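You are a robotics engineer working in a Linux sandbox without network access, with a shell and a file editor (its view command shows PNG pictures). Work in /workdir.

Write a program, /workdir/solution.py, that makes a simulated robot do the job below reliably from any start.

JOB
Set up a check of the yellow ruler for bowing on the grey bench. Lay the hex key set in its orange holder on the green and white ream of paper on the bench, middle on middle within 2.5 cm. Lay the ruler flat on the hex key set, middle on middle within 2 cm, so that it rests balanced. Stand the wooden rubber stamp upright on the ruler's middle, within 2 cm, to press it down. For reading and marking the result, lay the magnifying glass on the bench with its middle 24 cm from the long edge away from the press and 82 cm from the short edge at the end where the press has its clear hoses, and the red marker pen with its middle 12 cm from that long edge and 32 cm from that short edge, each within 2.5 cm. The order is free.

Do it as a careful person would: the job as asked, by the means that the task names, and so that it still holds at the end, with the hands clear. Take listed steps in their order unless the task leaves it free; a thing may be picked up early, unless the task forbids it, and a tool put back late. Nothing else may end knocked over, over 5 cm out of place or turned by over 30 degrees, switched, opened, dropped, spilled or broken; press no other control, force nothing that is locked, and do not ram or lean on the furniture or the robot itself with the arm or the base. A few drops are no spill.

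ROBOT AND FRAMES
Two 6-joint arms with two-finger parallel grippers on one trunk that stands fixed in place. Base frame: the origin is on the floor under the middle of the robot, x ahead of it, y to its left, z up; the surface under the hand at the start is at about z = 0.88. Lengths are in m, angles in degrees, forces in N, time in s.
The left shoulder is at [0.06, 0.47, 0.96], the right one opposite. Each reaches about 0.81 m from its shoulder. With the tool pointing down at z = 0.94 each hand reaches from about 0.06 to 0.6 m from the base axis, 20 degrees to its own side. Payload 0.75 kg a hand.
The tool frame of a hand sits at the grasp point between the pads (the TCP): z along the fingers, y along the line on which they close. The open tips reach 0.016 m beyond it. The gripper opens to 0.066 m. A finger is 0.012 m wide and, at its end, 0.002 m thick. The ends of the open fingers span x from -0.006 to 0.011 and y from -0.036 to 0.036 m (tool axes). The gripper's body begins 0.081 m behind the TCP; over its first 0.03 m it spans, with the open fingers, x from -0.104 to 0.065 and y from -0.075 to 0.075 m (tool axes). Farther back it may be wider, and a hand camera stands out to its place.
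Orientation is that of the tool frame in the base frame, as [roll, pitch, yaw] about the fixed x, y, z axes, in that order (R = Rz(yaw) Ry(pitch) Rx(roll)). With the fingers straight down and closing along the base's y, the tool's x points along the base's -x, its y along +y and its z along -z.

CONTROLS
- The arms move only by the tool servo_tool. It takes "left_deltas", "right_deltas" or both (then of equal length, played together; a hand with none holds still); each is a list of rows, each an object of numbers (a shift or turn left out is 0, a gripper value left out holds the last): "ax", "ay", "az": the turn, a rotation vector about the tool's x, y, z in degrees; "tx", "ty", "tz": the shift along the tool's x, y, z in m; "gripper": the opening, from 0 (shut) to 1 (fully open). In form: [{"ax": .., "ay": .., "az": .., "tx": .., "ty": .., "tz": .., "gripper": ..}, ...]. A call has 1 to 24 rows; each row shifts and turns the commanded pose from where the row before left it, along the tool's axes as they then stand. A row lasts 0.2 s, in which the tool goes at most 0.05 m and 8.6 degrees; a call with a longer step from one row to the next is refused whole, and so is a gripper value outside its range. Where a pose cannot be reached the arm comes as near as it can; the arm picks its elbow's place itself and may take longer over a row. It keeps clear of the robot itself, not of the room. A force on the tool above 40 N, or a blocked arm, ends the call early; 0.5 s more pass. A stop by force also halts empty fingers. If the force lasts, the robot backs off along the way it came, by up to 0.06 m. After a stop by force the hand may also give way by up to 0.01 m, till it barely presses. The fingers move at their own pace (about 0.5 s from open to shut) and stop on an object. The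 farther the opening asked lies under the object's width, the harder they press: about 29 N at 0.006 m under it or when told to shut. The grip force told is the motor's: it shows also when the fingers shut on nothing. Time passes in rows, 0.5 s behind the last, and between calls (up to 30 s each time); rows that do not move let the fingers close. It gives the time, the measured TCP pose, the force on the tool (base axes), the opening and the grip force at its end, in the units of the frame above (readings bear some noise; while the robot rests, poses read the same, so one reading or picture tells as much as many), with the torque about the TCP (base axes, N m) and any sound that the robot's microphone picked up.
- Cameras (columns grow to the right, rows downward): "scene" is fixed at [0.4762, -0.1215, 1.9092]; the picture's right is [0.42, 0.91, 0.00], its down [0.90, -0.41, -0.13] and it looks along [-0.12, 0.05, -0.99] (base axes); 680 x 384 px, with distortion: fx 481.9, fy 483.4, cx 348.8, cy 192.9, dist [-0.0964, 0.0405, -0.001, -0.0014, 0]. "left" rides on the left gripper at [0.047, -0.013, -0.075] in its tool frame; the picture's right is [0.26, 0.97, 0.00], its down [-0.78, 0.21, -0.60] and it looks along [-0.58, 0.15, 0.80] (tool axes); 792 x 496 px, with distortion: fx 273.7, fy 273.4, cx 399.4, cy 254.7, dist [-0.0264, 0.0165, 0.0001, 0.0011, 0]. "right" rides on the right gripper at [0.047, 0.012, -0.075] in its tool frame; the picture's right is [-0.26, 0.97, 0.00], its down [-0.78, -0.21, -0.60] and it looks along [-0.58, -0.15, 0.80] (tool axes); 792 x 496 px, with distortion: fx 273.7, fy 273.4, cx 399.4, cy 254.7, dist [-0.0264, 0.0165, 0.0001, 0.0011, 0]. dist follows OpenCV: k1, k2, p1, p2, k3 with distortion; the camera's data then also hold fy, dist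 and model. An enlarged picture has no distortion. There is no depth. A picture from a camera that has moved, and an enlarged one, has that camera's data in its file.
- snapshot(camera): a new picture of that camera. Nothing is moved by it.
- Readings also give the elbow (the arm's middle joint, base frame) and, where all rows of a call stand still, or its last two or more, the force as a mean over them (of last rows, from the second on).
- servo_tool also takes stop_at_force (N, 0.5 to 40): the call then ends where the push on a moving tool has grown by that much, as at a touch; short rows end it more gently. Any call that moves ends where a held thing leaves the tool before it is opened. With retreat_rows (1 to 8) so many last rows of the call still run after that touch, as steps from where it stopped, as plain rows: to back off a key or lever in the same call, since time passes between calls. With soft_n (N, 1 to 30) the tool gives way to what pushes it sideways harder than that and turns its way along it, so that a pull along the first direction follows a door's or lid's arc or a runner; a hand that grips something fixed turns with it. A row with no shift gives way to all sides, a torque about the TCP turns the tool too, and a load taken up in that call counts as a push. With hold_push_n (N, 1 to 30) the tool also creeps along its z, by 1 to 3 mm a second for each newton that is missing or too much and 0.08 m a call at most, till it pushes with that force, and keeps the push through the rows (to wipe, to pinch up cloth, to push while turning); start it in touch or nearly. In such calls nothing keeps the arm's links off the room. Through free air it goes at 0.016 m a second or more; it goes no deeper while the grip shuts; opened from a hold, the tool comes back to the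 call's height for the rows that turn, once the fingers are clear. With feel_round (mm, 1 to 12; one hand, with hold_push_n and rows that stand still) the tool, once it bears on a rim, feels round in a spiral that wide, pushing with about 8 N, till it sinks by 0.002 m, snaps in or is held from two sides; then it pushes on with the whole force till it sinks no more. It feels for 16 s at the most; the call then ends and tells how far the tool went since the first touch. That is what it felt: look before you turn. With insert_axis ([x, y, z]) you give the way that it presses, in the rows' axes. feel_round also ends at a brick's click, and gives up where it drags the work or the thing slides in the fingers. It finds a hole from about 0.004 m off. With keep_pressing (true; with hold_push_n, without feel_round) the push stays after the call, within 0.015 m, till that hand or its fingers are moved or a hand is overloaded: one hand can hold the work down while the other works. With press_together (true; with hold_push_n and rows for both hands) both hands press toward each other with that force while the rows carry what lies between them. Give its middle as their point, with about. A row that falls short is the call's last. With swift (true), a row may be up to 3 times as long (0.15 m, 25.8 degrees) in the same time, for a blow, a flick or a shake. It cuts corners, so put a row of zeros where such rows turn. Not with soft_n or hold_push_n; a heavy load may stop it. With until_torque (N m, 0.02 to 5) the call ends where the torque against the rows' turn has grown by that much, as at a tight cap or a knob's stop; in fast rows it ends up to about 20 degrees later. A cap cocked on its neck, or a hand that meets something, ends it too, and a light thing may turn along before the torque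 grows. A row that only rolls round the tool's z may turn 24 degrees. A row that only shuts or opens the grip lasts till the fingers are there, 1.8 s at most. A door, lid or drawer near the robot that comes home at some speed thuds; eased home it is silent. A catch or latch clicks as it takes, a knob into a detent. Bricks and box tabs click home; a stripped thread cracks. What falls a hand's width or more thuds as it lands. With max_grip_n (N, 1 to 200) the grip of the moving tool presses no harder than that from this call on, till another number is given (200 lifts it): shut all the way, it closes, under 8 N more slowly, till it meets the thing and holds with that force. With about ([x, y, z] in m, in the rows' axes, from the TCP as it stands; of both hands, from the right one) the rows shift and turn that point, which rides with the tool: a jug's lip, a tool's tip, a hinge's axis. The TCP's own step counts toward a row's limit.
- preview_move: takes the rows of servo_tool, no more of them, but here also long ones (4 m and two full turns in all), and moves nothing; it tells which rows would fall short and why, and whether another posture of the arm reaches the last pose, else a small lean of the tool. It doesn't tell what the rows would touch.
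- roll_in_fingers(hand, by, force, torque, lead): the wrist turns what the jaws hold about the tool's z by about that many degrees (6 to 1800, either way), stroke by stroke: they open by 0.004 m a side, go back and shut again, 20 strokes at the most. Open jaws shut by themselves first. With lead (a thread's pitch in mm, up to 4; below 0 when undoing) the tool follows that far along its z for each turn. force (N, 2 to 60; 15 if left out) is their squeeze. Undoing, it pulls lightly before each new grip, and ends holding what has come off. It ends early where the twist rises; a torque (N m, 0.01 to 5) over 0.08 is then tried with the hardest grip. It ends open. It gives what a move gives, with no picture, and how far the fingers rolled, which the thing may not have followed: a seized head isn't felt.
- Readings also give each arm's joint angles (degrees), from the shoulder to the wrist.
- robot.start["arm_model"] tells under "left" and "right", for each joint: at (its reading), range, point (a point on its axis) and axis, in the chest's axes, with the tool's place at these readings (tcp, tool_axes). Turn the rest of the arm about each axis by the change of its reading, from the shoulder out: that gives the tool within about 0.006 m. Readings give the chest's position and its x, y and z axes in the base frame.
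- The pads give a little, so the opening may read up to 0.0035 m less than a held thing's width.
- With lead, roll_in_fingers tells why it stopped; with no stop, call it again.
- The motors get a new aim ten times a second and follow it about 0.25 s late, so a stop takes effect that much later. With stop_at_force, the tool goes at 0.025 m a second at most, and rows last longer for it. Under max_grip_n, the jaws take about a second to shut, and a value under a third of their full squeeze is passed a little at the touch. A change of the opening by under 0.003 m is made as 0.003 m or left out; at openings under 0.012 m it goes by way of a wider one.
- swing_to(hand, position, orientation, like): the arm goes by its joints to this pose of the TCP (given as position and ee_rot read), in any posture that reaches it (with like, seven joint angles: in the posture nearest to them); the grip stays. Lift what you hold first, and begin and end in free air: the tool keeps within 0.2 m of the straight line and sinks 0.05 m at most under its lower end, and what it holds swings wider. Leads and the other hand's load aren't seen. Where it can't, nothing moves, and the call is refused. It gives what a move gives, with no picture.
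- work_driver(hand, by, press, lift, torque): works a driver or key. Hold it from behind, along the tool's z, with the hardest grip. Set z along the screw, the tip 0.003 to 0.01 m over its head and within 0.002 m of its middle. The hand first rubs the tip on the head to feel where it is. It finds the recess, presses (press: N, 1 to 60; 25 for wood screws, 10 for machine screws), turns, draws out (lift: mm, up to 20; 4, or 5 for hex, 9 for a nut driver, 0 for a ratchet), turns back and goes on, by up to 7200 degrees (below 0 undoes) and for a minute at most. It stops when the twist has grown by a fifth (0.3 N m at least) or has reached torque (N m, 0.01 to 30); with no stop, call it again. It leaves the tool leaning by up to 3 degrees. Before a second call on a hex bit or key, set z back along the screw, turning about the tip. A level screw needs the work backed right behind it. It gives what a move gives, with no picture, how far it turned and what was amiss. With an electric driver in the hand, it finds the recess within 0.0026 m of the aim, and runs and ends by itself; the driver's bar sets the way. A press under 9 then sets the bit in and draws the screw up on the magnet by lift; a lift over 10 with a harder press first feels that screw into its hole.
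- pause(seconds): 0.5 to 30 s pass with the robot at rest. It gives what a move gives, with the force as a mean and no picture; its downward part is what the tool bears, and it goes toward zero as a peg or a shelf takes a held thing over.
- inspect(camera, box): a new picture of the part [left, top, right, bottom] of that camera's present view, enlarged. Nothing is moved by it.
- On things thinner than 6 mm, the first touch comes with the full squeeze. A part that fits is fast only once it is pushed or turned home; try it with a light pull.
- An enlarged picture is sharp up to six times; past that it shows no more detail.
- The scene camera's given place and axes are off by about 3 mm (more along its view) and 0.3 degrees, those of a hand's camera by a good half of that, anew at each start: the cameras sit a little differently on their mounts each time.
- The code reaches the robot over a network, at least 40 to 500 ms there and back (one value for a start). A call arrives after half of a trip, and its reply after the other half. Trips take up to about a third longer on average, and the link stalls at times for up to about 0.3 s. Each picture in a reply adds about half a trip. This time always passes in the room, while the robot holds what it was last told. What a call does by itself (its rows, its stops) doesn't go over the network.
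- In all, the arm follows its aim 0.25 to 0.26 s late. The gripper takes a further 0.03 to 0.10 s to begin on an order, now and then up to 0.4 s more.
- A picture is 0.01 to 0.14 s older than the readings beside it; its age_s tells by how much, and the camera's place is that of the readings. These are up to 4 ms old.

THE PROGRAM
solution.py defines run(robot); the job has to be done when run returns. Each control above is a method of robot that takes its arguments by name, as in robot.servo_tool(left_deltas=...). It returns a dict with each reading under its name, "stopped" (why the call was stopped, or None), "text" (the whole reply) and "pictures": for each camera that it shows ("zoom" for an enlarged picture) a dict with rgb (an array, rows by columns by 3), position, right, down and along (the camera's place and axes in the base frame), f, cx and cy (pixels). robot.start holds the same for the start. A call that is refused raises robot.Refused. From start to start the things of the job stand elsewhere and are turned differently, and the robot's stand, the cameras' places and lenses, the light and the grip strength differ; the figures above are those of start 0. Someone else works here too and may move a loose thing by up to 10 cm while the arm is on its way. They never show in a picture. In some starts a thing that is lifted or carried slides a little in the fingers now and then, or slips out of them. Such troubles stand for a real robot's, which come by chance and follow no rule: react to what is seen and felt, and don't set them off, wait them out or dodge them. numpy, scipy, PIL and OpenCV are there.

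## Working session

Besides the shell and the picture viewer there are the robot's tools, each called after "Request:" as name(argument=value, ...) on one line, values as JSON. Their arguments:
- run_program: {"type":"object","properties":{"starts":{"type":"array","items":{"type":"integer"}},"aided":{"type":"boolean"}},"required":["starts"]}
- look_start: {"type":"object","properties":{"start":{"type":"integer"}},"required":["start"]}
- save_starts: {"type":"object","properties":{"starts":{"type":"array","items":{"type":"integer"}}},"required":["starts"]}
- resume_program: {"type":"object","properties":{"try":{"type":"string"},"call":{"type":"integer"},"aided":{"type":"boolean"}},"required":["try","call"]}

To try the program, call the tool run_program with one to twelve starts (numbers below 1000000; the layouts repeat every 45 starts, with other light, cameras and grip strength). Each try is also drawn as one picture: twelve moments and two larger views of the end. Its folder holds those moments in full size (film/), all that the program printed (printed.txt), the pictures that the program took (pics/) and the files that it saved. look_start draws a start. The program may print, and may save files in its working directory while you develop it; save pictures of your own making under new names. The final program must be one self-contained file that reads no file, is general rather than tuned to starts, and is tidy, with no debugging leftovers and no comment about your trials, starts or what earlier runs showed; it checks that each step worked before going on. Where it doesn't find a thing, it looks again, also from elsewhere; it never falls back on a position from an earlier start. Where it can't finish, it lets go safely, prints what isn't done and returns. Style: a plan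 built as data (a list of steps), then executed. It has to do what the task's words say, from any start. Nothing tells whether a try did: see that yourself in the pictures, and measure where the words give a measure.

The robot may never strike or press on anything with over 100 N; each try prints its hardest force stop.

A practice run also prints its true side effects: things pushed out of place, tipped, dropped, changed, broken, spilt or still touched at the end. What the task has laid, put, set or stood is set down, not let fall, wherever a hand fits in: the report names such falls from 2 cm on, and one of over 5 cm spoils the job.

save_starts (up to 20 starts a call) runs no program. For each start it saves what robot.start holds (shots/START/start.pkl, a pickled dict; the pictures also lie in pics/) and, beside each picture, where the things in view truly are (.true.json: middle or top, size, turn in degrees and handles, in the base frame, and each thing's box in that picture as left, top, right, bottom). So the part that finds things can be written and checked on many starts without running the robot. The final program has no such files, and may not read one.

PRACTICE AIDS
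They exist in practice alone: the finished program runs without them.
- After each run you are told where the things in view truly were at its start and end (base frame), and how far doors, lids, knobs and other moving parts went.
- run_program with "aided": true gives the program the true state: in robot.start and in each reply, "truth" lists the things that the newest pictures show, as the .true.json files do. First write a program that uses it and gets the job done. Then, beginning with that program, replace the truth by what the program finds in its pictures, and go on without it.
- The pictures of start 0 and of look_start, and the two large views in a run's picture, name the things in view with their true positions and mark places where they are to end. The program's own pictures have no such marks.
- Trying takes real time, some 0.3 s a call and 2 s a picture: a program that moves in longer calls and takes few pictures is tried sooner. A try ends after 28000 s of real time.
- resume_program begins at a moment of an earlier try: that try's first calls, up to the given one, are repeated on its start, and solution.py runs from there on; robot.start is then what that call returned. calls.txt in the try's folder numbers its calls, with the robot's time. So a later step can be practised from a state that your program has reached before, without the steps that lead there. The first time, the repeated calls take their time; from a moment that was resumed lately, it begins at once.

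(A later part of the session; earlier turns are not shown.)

```bash
cd /workdir; ls; wc -l src/*.py
```

```text
body.py
build.py
cal.pkl
cal1.py
cal2.py
col.py
dev_hooks.py
ed.py
ev.sh
fr.py
kin.py
lib.py
meas.py
mont.py
p0.txt
p1.txt
pics
prof.py
runs
shots
sol_dev_keep.py
solution.py
src
src_v1
src_v2
src_v3
start0
t2.py
t3.py
t4.py
t5.py
t6.py
t7.py
t_lag.py
t_plan.py
t_replay.py
t_scene.py
t_share.py
t_slide.py
t_stamp.py
t_stats.py
t_tip.py
tools_view.py
   88 src/a_geometry.py
  201 src/b_things.py
  210 src/c_vision.py
  265 src/d_scene.py
  235 src/e_arm.py
  203 src/f_planner.py
  539 src/g_job.py
 1741 total
```

```bash
cd /workdir; cat src/a_geometry.py src/b_things.py
```

```text
"""Sets up a check of the ruler for bowing: hex key set on the ream, ruler on the hex key set,
stamp on the ruler, and the magnifying glass and the marker at their places on the bench.

The scene camera finds the things and the bench's edges.  Each hand camera is then matched to
that scene, which tells how far the arm truly is from its readings.  All places are in the base
frame as the scene camera sees it; lengths are in metres, angles in radians.
"""
from collections import namedtuple

import cv2
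import numpy as np
from scipy.spatial import ConvexHull
from scipy.spatial.transform import Rotation

# ------------------------------------------------------------------------------------ geometry

DEG = np.pi / 180
UP = np.array([0.0, 0.0, 1.0])
BENCH_Z = 0.88


class Trouble(Exception):
    """A step did not work out."""


def turn_about(axis, angle):
    """Rotation matrices about the x (0), y (1) or z (2) axis, for one angle or many."""
    angle = np.asarray(angle, float)
    i, j = (axis + 1) % 3, (axis + 2) % 3
    matrix = np.zeros(angle.shape + (3, 3))
    matrix[..., axis, axis] = 1
    matrix[..., i, i] = matrix[..., j, j] = np.cos(angle)
    matrix[..., j, i] = np.sin(angle)
    matrix[..., i, j] = -np.sin(angle)
    return matrix


def pose_of(position, rotation=np.eye(3)):
    """Poses are 4 x 4 matrices; leading axes broadcast."""
    position, rotation = np.asarray(position, float), np.asarray(rotation, float)
    pose = np.zeros(np.broadcast_shapes(position.shape[:-1], rotation.shape[:-2]) + (4, 4))
    pose[..., :3, :3], pose[..., :3, 3], pose[..., 3, 3] = rotation, position, 1
    return pose


def inverse(pose):
    back = np.swapaxes(pose[..., :3, :3], -1, -2)
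    return pose_of(-(back @ pose[..., :3, 3:])[..., 0], back)


def apply(pose, points):
    return points @ np.swapaxes(pose[..., :3, :3], -1, -2) + pose[..., None, :3, 3]


def shifted(pose, shift):
    return pose_of(pose[..., :3, 3] + shift, pose[..., :3, :3])


def twisted(pose, twist):
    """The pose shifted by twist[:3] and turned about its own origin by twist[3:], in base axes."""
    turn = Rotation.from_rotvec(twist[..., 3:].reshape(-1, 3)).as_matrix().reshape(twist.shape[:-1] + (3, 3))
    return pose_of(pose[..., :3, 3] + twist[..., :3], turn @ pose[..., :3, :3])


def twist_between(start, end):
    return np.r_[end[:3, 3] - start[:3, 3], Rotation.from_matrix(end[:3, :3] @ start[:3, :3].T).as_rotvec()]


def heading(pose):
    return np.arctan2(pose[..., 1, 0], pose[..., 0, 0])


def wrapped(angle, period=2 * np.pi):
    return (angle + period / 2) % period - period / 2


def apart(a, b):
    """Horizontal distance between two poses."""
    return np.linalg.norm(a[..., :2, 3] - b[..., :2, 3], axis=-1)


def cross_matrix(v):
    return np.cross(np.eye(3), v)


def grid(*axes):
    return np.stack(np.meshgrid(*axes, indexing="ij"), -1).reshape(-1, len(axes))


# -------------------------------------------------------------------------------------- things

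class Solid:
    """A convex part: its faces for distances and hiding, its edges for outlines."""

    def __init__(self, corners, tint=None):
        hull = ConvexHull(corners)
        self.tint, self.corners = tint, corners[hull.vertices]
        self.faces = np.unique(hull.equations.round(6), axis=0)
        edges = []
        for face, neighbours in enumerate(hull.neighbors):
            for k, other in enumerate(neighbours):
                normals = hull.equations[[face, other], :3]
                if other > face and normals[0] @ normals[1] < 0.9999:
                    edges.append([*corners[np.delete(hull.simplices[face], k)], *normals])
        self.edges = np.array(edges)

    def distance(self, points):
        return (points @ self.faces[:, :3].T + self.faces[:, 3]).max(-1)

    def entry(self, eye, points):
        """Where the rays from the eye (0) through the points (1) enter the part; infinite if they miss it."""
        start = self.faces[:, :3] @ eye + self.faces[:, 3]
        slope = (points - eye) @ self.faces[:, :3].T
        at = -start / np.where(np.abs(slope) < 1e-12, 1e-12, slope)
        enter = np.where(slope < 0, at, 0).max(1)
        leave = np.where(slope >= 0, at, np.inf).min(1)
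        return np.where((enter < leave) & (leave > 0), enter, np.inf)

    def outline(self, eye):
        """Start, end and outward direction of the edges that bound the part as seen from the eye."""
        facing = np.einsum("ijk,ik->ij", self.edges[:, 2:], eye - self.edges[:, 0]) > 0
        edges = self.edges[facing[:, 0] != facing[:, 1]]
        return edges[:, 0], edges[:, 1], edges[:, 2] + edges[:, 3]


class Patch:
    """A level patch of colour, given by its border, anticlockwise from above."""

    def __init__(self, border, height, tint):
        self.tint, self.corners = tint, np.c_[border, np.full(len(border), height)]

    def outline(self, eye):
        count = len(self.corners) - 1 if eye[2] > self.corners[0, 2] else 0
        start, end = self.corners[:count], self.corners[1:count + 1]
        return start, end, np.cross(end - start, UP)


def block(x, y, z, tint=None):
    return Solid(grid(x, y, z), tint)


def turned(axis, profile, tint, centre=(0, 0, 0), sides=16, squash=1.0):
    """A body of revolution about the x or z axis, from (place along the axis, radius) pairs."""
    angle = np.arange(sides) * 2 * np.pi / sides
    rings = [np.c_[np.full(sides, at), radius * np.cos(angle), squash * radius * np.sin(angle)]
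             for at, radius in profile]
    return Solid(np.roll(np.vstack(rings), axis, 1) + centre, tint)


class Shape:
    """A kind of thing, with its long side along x and its middle at the origin.  Its rests are the ways
    it can lie on a level surface: as it should, or toppled."""

    def __init__(self, size, solids, patches=(), toppled=()):
        self.size, self.solids, self.rests = np.array(size), solids, [np.eye(3), *toppled]
        self.seen = [part for part in (*solids, *patches) if part.tint]
        self.corners = np.vstack([part.corners for part in (*solids, *patches)])
        self.bounds = self.corners.min(0), self.corners.max(0)
        points = np.vstack([self.corners] + [
            np.linspace(start, end, int(np.linalg.norm(end - start) / 0.008) + 2)
            for solid in solids for start, end in solid.edges[:, :2]])
        points = points[np.argsort(-np.linalg.norm(points / (np.ptp(points, axis=0) + 1e-6), axis=1))]
        self.skin = points[np.unique(points // 0.012, axis=0, return_index=True)[1]]

    def lying_at(self, x, y, yaw, support=BENCH_Z, rest=np.eye(3)):
        height = support - (self.corners @ rest[2]).min()
        return pose_of(np.stack(np.broadcast_arrays(x, y, height), -1), turn_about(2, yaw) @ rest)

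    def rest_near(self, pose):
        return max(self.rests, key=lambda rest: rest[2] @ pose[2, :3])

    def levelled(self, pose, support):
        rest = self.rest_near(pose)
        return self.lying_at(*pose[:2, 3], heading(pose[:3, :3] @ rest.T), support, rest)


REAM, HEX, RULER = "ream of paper", "hex key set", "ruler"
STAMP, GLASS, MARKER = "rubber stamp", "magnifying glass", "marker pen"
SHAPES = {
    REAM: Shape((0.300, 0.212, 0.0525), [block((-0.15, 0.15), (-0.106, 0.106), (-0.02625, 0.02625))], [
        Patch([(0.003, 0.0135), (0.1485, 0.0135), (0.1485, 0.105), (-0.1485, 0.105), (-0.1485, 0.0135),
               (-0.0755, 0.0135), (-0.0755, 0.076), (0.003, 0.076), (0.003, 0.0135)], 0.02625, "green"),
        Patch([(-0.148, 0.01), (-0.148, -0.1045), (0.148, -0.1045), (0.148, 0.01)], 0.02625, "white")]),
    HEX: Shape((0.105, 0.036, 0.028), [
        block((-0.052, 0.052), (0.0125, 0.018), (-0.014, 0.014), "orange"),
        block((-0.052, 0.052), (-0.018, -0.0125), (-0.014, 0.014), "orange"),
        block((-0.051, 0.051), (-0.0165, 0.0165), (-0.0135, 0.0135))], toppled=[turn_about(0, 90 * DEG)]),
    RULER: Shape((0.312, 0.034, 0.003), [block((-0.156, 0.156), (-0.017, 0.017), (-0.0015, 0.0015), "yellow")]),
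    STAMP: Shape((0.062, 0.032, 0.078), [
        Solid(np.vstack([grid((-0.0305, 0.0305), (-0.0128, 0.0128), (-0.036, -0.0235)),
                         grid((-0.0285, 0.0285), (-0.0148, 0.0148), (-0.036, -0.0235)),
                         grid((-0.0285, 0.0285), (-0.0128, 0.0128), [-0.0215])]), "wood"),
        block((-0.027, 0.027), (-0.0152, 0.0152), (-0.039, -0.03)),
        turned(2, [(-0.0215, 0.008), (-0.003, 0.007)], "wood"),
        turned(2, [(-0.003, 0.007), (0.0125, 0.0132), (0.0195, 0.0154), (0.0255, 0.0157), (0.0313, 0.0135),
                   (0.0356, 0.0088), (0.039, 0.002)], "wood")],
        toppled=[turn_about(0, 90 * DEG), turn_about(1, 107 * DEG)]),
    GLASS: Shape((0.190, 0.083, 0.018), [
        turned(2, [(-0.005, 0.0415), (0.005, 0.0415)], "dark", (-0.0535, 0, 0), 24),
        turned(0, [(-0.013, 0.0085), (0.015, 0.0085)], "dark", squash=0.72),
        turned(0, [(0.015, 0.0085), (0.06, 0.0125), (0.084, 0.012), (0.092, 0.008), (0.095, 0.002)], "dark",
               squash=0.72)]),
    MARKER: Shape((0.135, 0.020, 0.018), [
        turned(0, [(-0.0675, 0.007), (-0.063, 0.0092), (-0.021, 0.0092)], "red"),
        turned(0, [(-0.018, 0.009), (0.0595, 0.009)], "white"),
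        turned(0, [(0.0595, 0.0087), (0.0675, 0.0087)], "red")]),
}


class Thing:
    def __init__(self, shape, pose):
        self.shape, self.pose = shape, pose

    def distance(self, points):
        """How far the points lie outside it; only roughly where that is far."""
        local = (points - self.pose[:3, 3]) @ self.pose[:3, :3]
        distance = np.maximum(self.shape.bounds[0] - local, local - self.shape.bounds[1]).max(-1)
        near = distance < 0.04
        distance[near] = np.maximum(distance[near], np.min([solid.distance(local[near])
                                                            for solid in self.shape.solids], 0))
        return distance

    def entry(self, eye, points, but=None):
        back = inverse(self.pose)
        eye, points = apply(back, eye[None])[0], apply(back, points)
        return np.min([np.full(len(points), np.inf)]
                      + [solid.entry(eye, points) for solid in self.shape.solids if solid is not but], 0)

    def surface(self, places, side=1):
        """Height of its top (side 1) or its underside (side -1) at those places; infinitely far where it isn't."""
        far = self.pose[:3, 3] + 100 * side * UP
        return far[2] - 100 * side * self.entry(far, np.c_[places[:, :2], np.full(len(places), self.pose[2, 3])])

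    def underside(self):
        corners = apply(self.pose, self.shape.corners)
        places = grid(*(np.arange(corners[:, k].min(), corners[:, k].max(), 0.003) for k in (0, 1)))
        heights = self.surface(places, -1)
        return np.c_[places, heights][np.isfinite(heights)]

    def lies_on(self, other):
        """Whether it lies on the other, or closely over it."""
        underside = self.underside()
        return (np.abs(underside[:, 2] - other.surface(underside) - 0.012) < 0.018).sum() > 3

    def is_level(self):
        return self.shape.rest_near(self.pose)[2] @ self.pose[2, :3] > np.cos(1.5 * DEG)

    def top(self):
        return apply(self.pose, self.shape.corners)[:, 2].max()

    def bottom(self):
        return apply(self.pose, self.shape.corners)[:, 2].min()


def ground(places, things):
    """Height of the highest surface at those places."""
    return np.max([np.full(len(places), BENCH_Z)] + [thing.surface(places) for thing in things], 0)


def settled(shape, pose, supports):
    """The pose in which the thing comes to rest on the supports, with its middle staying over its place.
    If it is about to tip lengthwise, it does."""
    for _ in range(5):
        underside = Thing(shape, pose).underside()
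        lifts = np.c_[underside[:, :2] - pose[:2, 3], ground(underside, supports) - underside[:, 2]]
        planes = ConvexHull(np.vstack([lifts, -UP])).equations
        planes = planes[planes[:, 2] > 0.01]
        planes /= -planes[:, 2:3]
        slopes = planes[:, :2] @ pose[:2, 0] + pose[2, 0]
        rise_x, rise_y, _, lift = planes[(planes[:, 3] - 0.006 * np.abs(slopes)).argmin()]
        pose = twisted(pose, np.r_[0, 0, lift, np.clip(np.arctan((rise_y, -rise_x)), -0.5, 0.5), 0])
    return pose


FULL_OPENING = 0.066
TIP = 0.016
# Sections of a finger: how far behind the tip, inner face, outer face, least x, greatest x.
FINGER_BULK = [(0.000, 0.000, 0.002, -0.004, 0.008), (0.055, 0.006, 0.025, -0.020, 0.026),
               (0.070, 0.008, 0.028, -0.024, 0.032), (0.097, 0.008, 0.028, -0.020, 0.022)]
FINGER_AS_SEEN = [(0.000, -0.0004, 0.0022, -0.001, 0.0086), (0.025, 0.0022, 0.0136, -0.0101, 0.0134),
                  (0.070, 0.0068, 0.0342, -0.0266, 0.0221)]


def fingers(sections, opening, margin=0.0, tint=None):
    """That part of both fingers in the tool frame, grown by the margin."""
    corners = np.vstack([
        grid((low - margin, high + margin), (inner - margin, outer + margin), [TIP - back + margin * (back == 0)])
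        for back, inner, outer, low, high in sections]) + (0, opening / 2, 0)
    return [Solid(corners, tint), Solid(corners * (1, -1, 1), tint)]
```

```bash
cd /workdir; cat src/f_planner.py
```

```text
# ------------------------------------------------------------------------------------- planning

# How each thing is taken across its long side: its width there, the height of the pinch above its middle, how
# far the tips reach below the pinch, places along it, how far from the best one (the first) is still good, and
# by how many degrees the hand may be rolled about it to keep off a neighbour.
Grip = namedtuple("Grip", "width height depths places leeway rolls")
GRIPS = {
    HEX: Grip(0.036, 0.005, (0.009, 0.002), (0, -0.015, 0.015, -0.03, 0.03, -0.042, 0.042), 0.025, (0, -11, 11)),
    RULER: Grip(0.034, 0.0, (0.0015,), (0, *(0.015 * k for k in range(-9, 10) if k)), 0.035, (0,)),
    STAMP: Grip(0.031, 0.024, (0.011,), (0,), 1.0, (0,)),
    GLASS: Grip(0.018, 0.0, (0.009,), (0.008, 0.02, 0.035), 0.02, (0,)),
    MARKER: Grip(0.018, 0.0, (0.009,), (0, -0.03, 0.02, 0.035, -0.045, 0.05, -0.058, 0.06), 0.045, (0, -20, 20)),
}
HAND_POINTS = np.vstack([
    grid((-0.025, 0.025), np.linspace(-0.075, 0.075, 7), [-0.081]),
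    grid((0.033, 0.062), (-0.028, 0, 0.028), (-0.06, -0.085)), grid([0.065], (-0.028, 0.028), [-0.11]),
    grid((-0.065, -0.104), (-0.03, 0, 0.03), [-0.081]), grid((-0.05, 0.05), (-0.04, 0.04), (-0.15, -0.2))])
# A move brings a thing to its end pose, with the tool at the grasp (a pose in the thing's frame).  It carries
# the thing, or slides it with the shut fingertips.
Move = namedtuple("Move", "cost arm name grasp end slides", defaults=[False])
NO_MOVE = Move(np.inf, None, None, None, None)


def finger_points(opening):
    profile = np.array(FINGER_BULK)
    back = np.array([0, 0.008, 0.016, 0.025, 0.035, 0.045, 0.055, 0.07])
    outer, low, high = (np.interp(back, profile[:, 0], profile[:, k]) for k in (2, 3, 4))
    return np.vstack([np.c_[x, side * (opening / 2 + outer), TIP - back] for x in (low, high) for side in (-1, 1)])


def overlap(name):
    """How far the tips reach below the thing's top."""
    return SHAPES[name].size[2] / 2 - GRIPS[name].height + GRIPS[name].depths[0]


def excess(value, scale):
    return (np.maximum(value, 0) / scale) ** 2


def room(points, things):
    """For each row of points, how far they stay from the things."""
    least = np.full(points.shape[:-2], 0.04)
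    for thing in things:
        least = np.minimum(least, thing.distance(points).min(-1))
    return least


def room_beside(points, levels, things):
    """The same, for just those things that rise above each row's level."""
    least = np.full(len(points), 0.04)
    for thing in things:
        beside = thing.top() > levels + 0.002
        least[beside] = np.minimum(least[beside], room(points[beside], [thing]))
    return least


def cheapest(moves):
    """NO_MOVE if none is possible."""
    return min([NO_MOVE, *moves], key=lambda move: move.cost)


def grasps_of(name, pose=np.eye(4)):
    """Poses of the tool in the thing's frame that come from above when it lies like that, and a cost for each.
    The stamp is taken by its knob, which is the same from all sides."""
    grip, thing = GRIPS[name], Thing(SHAPES[name], pose)
    turns, leans = (np.arange(0, 360, 15), 105) if name == STAMP else ((0, 180), 45)
    place, depth, turn, lean, roll = grid(grip.places, grip.depths, turns, np.arange(-leans, leans + 1, 7.5), grip.rolls).T
    turn, lean, roll = turn * DEG, lean * DEG, roll * DEG
    costs = ((place - grip.places[0]) / grip.leeway) ** 2 + 1.0 * (depth < grip.depths[0])
    depth = np.minimum(depth, thing.shape.size[2] / 2 + grip.height - (grip.width / 2 + 0.005) * np.abs(np.sin(roll)))
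    slant = lean * (name != STAMP)
    corner = np.maximum(0.006 - depth / 2, 0) * np.clip(slant / (15 * DEG), -1, 1)
    back = (depth - (0.006 - np.abs(corner)) * np.abs(np.sin(slant))) / np.cos(slant)
    pinch = np.c_[0.002 + corner, 0 * back, TIP - back]
    grasps = (pose_of(np.c_[place, 0 * place, 0 * place + grip.height], turn_about(0, roll) @ tool_turn(turn, lean))
              @ pose_of(-pinch))
    tools = pose @ grasps
    usable = ((room(apply(tools, HAND_POINTS), [thing]) > 0.004) & (tools[:, 2, 2] < -np.cos(66 * DEG))
              & (np.abs(tools[:, 2, 1]) < 0.5)
              & (apply(tools, finger_points(grip.width + 0.006))[..., 2].min(1) > thing.bottom() - 0.0015))
    return grasps[usable], costs[usable]


def presses_on(thing, name):
    """Poses of the shut tool in the thing's frame, with the tips on its top."""
    spot = apply(thing.pose, np.array([(0, 0, -0.029) if name == STAMP else (GRIPS[name].places[0], 0, 0)]))
    yaw, lean = DEG * grid(np.arange(0, 360, 20), (-25, 0, 20, 35)).T
    return inverse(thing.pose) @ tips_at((*spot[0, :2], thing.surface(spot)[0]), tool_turn(yaw, lean))


def tips_at(point, turn):
    return pose_of(point, turn) @ pose_of((-0.002, 0, -TIP))


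def finger_room(tools, opening, levels, obstacles):
    """Room beside the fingers, which work on a thing whose underside is at those levels."""
    points = apply(tools, finger_points(opening))
    return room_beside(points, np.maximum(levels, points[..., 2].min(-1) - 0.004), obstacles)


def borne(tools, levels, obstacles):
    """Whether the support at those levels reaches under the fingertips, so that touching it can be felt."""
    tips = apply(tools, TIP * UP[None])
    tips[:, 0, 2] = levels - 0.002
    return (levels < BENCH_Z + 0.003) | (room(tips, obstacles) < 0.014)


def hand_room(arm, tools, joints, obstacles):
    """Room round the hand's body and the forearm."""
    elbow, wrist = np.moveaxis(arm.chain(joints)[2][..., 2:4, :], -2, 0)
    forearm = np.moveaxis(np.linspace(elbow, wrist, 7), 0, -2) - 0.04 * UP
    points = np.concatenate([apply(tools, HAND_POINTS), forearm], -2)
    return np.minimum(room(points, obstacles), points[..., 2].min(-1) - BENCH_Z)


def hold_costs(arm, name, grasps, poses, obstacles, laying=False, shut=False):
    """How awkward each grasp (rows) is with the thing at each pose (columns); infinite where it won't do."""
    tools = poses[None] @ grasps[:, None]
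    costs = np.full(tools.shape[:2], np.inf)
    wrists = tools[..., :3, 3] - HAND * tools[..., :3, 2]
    near = (np.linalg.norm(wrists - arm.shoulder, axis=-1) < UPPER_ARM + FOREARM + 0.02) & (tools[..., 2, 2] < -0.4)
    near[near] = (np.abs(arm.solve(tools[near]) - JOINT_RANGE.mean(0)) < np.ptp(JOINT_RANGE, axis=0) / 2 + 0.3).all(-1)
    if not near.any():
        return costs
    rises = (0, 0.015 + (0 if shut else overlap(name)))
    joints, above = (arm.joints_for(shifted(tools[near], rise * UP), 1) for rise in rises)
    reached = in_range(joints) & in_range(above)
    near[near], joints, above = reached, joints[reached], above[reached]
    tools, levels = tools[near], np.broadcast_to(apply(poses, SHAPES[name].corners)[..., 2].min(-1), near.shape)[near]
    beside = finger_room(tools, 0 if shut else GRIPS[name].width, levels, obstacles)
    body = hand_room(arm, tools, joints, obstacles)
    lean = np.arctan2(-tools[:, 2, 0], -tools[:, 2, 2])
    cost = (excess(45 * DEG - above[:, 2], 14 * DEG) + excess(30 * DEG - joints[:, 4], 15 * DEG)
            + 0.5 * (joints[:, 3] / (70 * DEG)) ** 2 + 0.5 * (joints[:, 5] / (120 * DEG)) ** 2
            + 0.3 * (lean / (45 * DEG)) ** 2 + excess(-lean, 55 * DEG) + 1.5 * (np.abs(tools[:, 2, 1]) > 0.1)
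            + excess(0.02 - beside, 0.007) + excess(0.025 - body, 0.012))
    usable = (beside > 0.004) & (body > 0.005) & (borne(tools, levels, obstacles) | (not laying))
    costs[near] = np.where(usable, cost, np.inf)
    return costs


def lying_costs(name, poses, obstacles):
    """How tight it is for the thing at each pose."""
    points = apply(poses, SHAPES[name].skin)
    least = room_beside(points, points[..., 2].min(-1), obstacles)
    return np.where(least > 0.003, excess(0.016 - least, 0.007), np.inf)


def best_move(name, takings, ends, end_costs, obstacles):
    """The best move to any of the ends, and the least cost for each.  takings lists arms with their grasps
    and what each costs to take."""
    moves, least, usable = [], np.full(len(ends), np.inf), np.isfinite(end_costs)
    for arm, grasps, taking in takings:
        rows = np.argsort(taking)[:min(150, np.isfinite(taking).sum())]
        if len(rows) and usable.any():
            costs = (taking[rows, None] + end_costs[usable]
                     + hold_costs(arm, name, grasps[rows], ends[usable], obstacles, laying=True))
            row, column = np.unravel_index(costs.argmin(), costs.shape)
            moves.append(Move(costs.min(), arm, name, grasps[rows[row]], ends[usable][column]))
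            least[usable] = np.minimum(least[usable], costs.min(0))
    return cheapest(moves), least


def onward_costs(arms, name, starts, obstacles, ends=None, end_costs=None):
    """For each start (all in one rest), the cost of taking the thing and, if ends are given, of laying it at one."""
    grasps, grasp_costs = grasps_of(name, starts[0])
    best = np.full(len(starts), np.inf)
    for arm in arms:
        costs, rows = grasp_costs, np.arange(len(grasps))
        if ends is not None:
            usable = np.isfinite(end_costs)
            laying = hold_costs(arm, name, grasps, ends[usable], obstacles, laying=True) + end_costs[usable]
            costs = grasp_costs + laying.min(1, initial=np.inf)
            rows = np.argsort(costs)[:min(24, np.isfinite(costs).sum())]
        taking = costs[rows, None] + hold_costs(arm, name, grasps[rows], starts, obstacles)
        best = np.minimum(best, taking.min(0, initial=np.inf))
    return best


def route(arm, goal, load, obstacles, floor):
    """Joints along a low way to the goal, or to above it where it is tight there.  The hand and its load
    (points in the tool frame) pass over the floor and over everything by a margin."""
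    start, end = arm.joints, arm.joints_for(goal)
    count = int(max(apart(arm.pose, goal) / 0.015, np.abs(end - start).max() / (4 * DEG))) + 3
    points = np.vstack([load, HAND_POINTS])
    poses = arm.true_pose(np.linspace(start, end, count))
    poses[:, 2, 3] = np.linspace(arm.pose[2, 3], goal[2, 3], count)
    for _ in range(120):
        spots = apply(poses, points)
        tight = np.minimum(room(spots, obstacles), spots[..., 2].min(-1) - floor) < 0.021
        far = arm.joints_for(poses, 1)[:, 2] < JOINT_RANGE[0, 2] - 2 * DEG
        if not (tight | far).any():
            break
        tight, far = (np.convolve(flags, np.ones(5))[2:-2] > 0 for flags in (tight, far))
        poses[tight, 2, 3] += 0.004
        poses[far, :2, 3] += 0.005 * (arm.shoulder - poses[far, :3, 3] + HAND * poses[far, :3, 2])[:, :2]
    rise = twist_between(arm.pose, poses[0])
    rising = twisted(arm.pose, np.linspace(0, rise, int(rise[2] / 0.01) + 2))[1:-1]
    path = arm.joints_for(np.array([*rising, *poses]))
    if tight.any() or np.abs(np.diff(path, axis=0)).max() > 45 * DEG:
        raise Trouble(f"there is no free way for the {arm.hand} hand")
    return path
```

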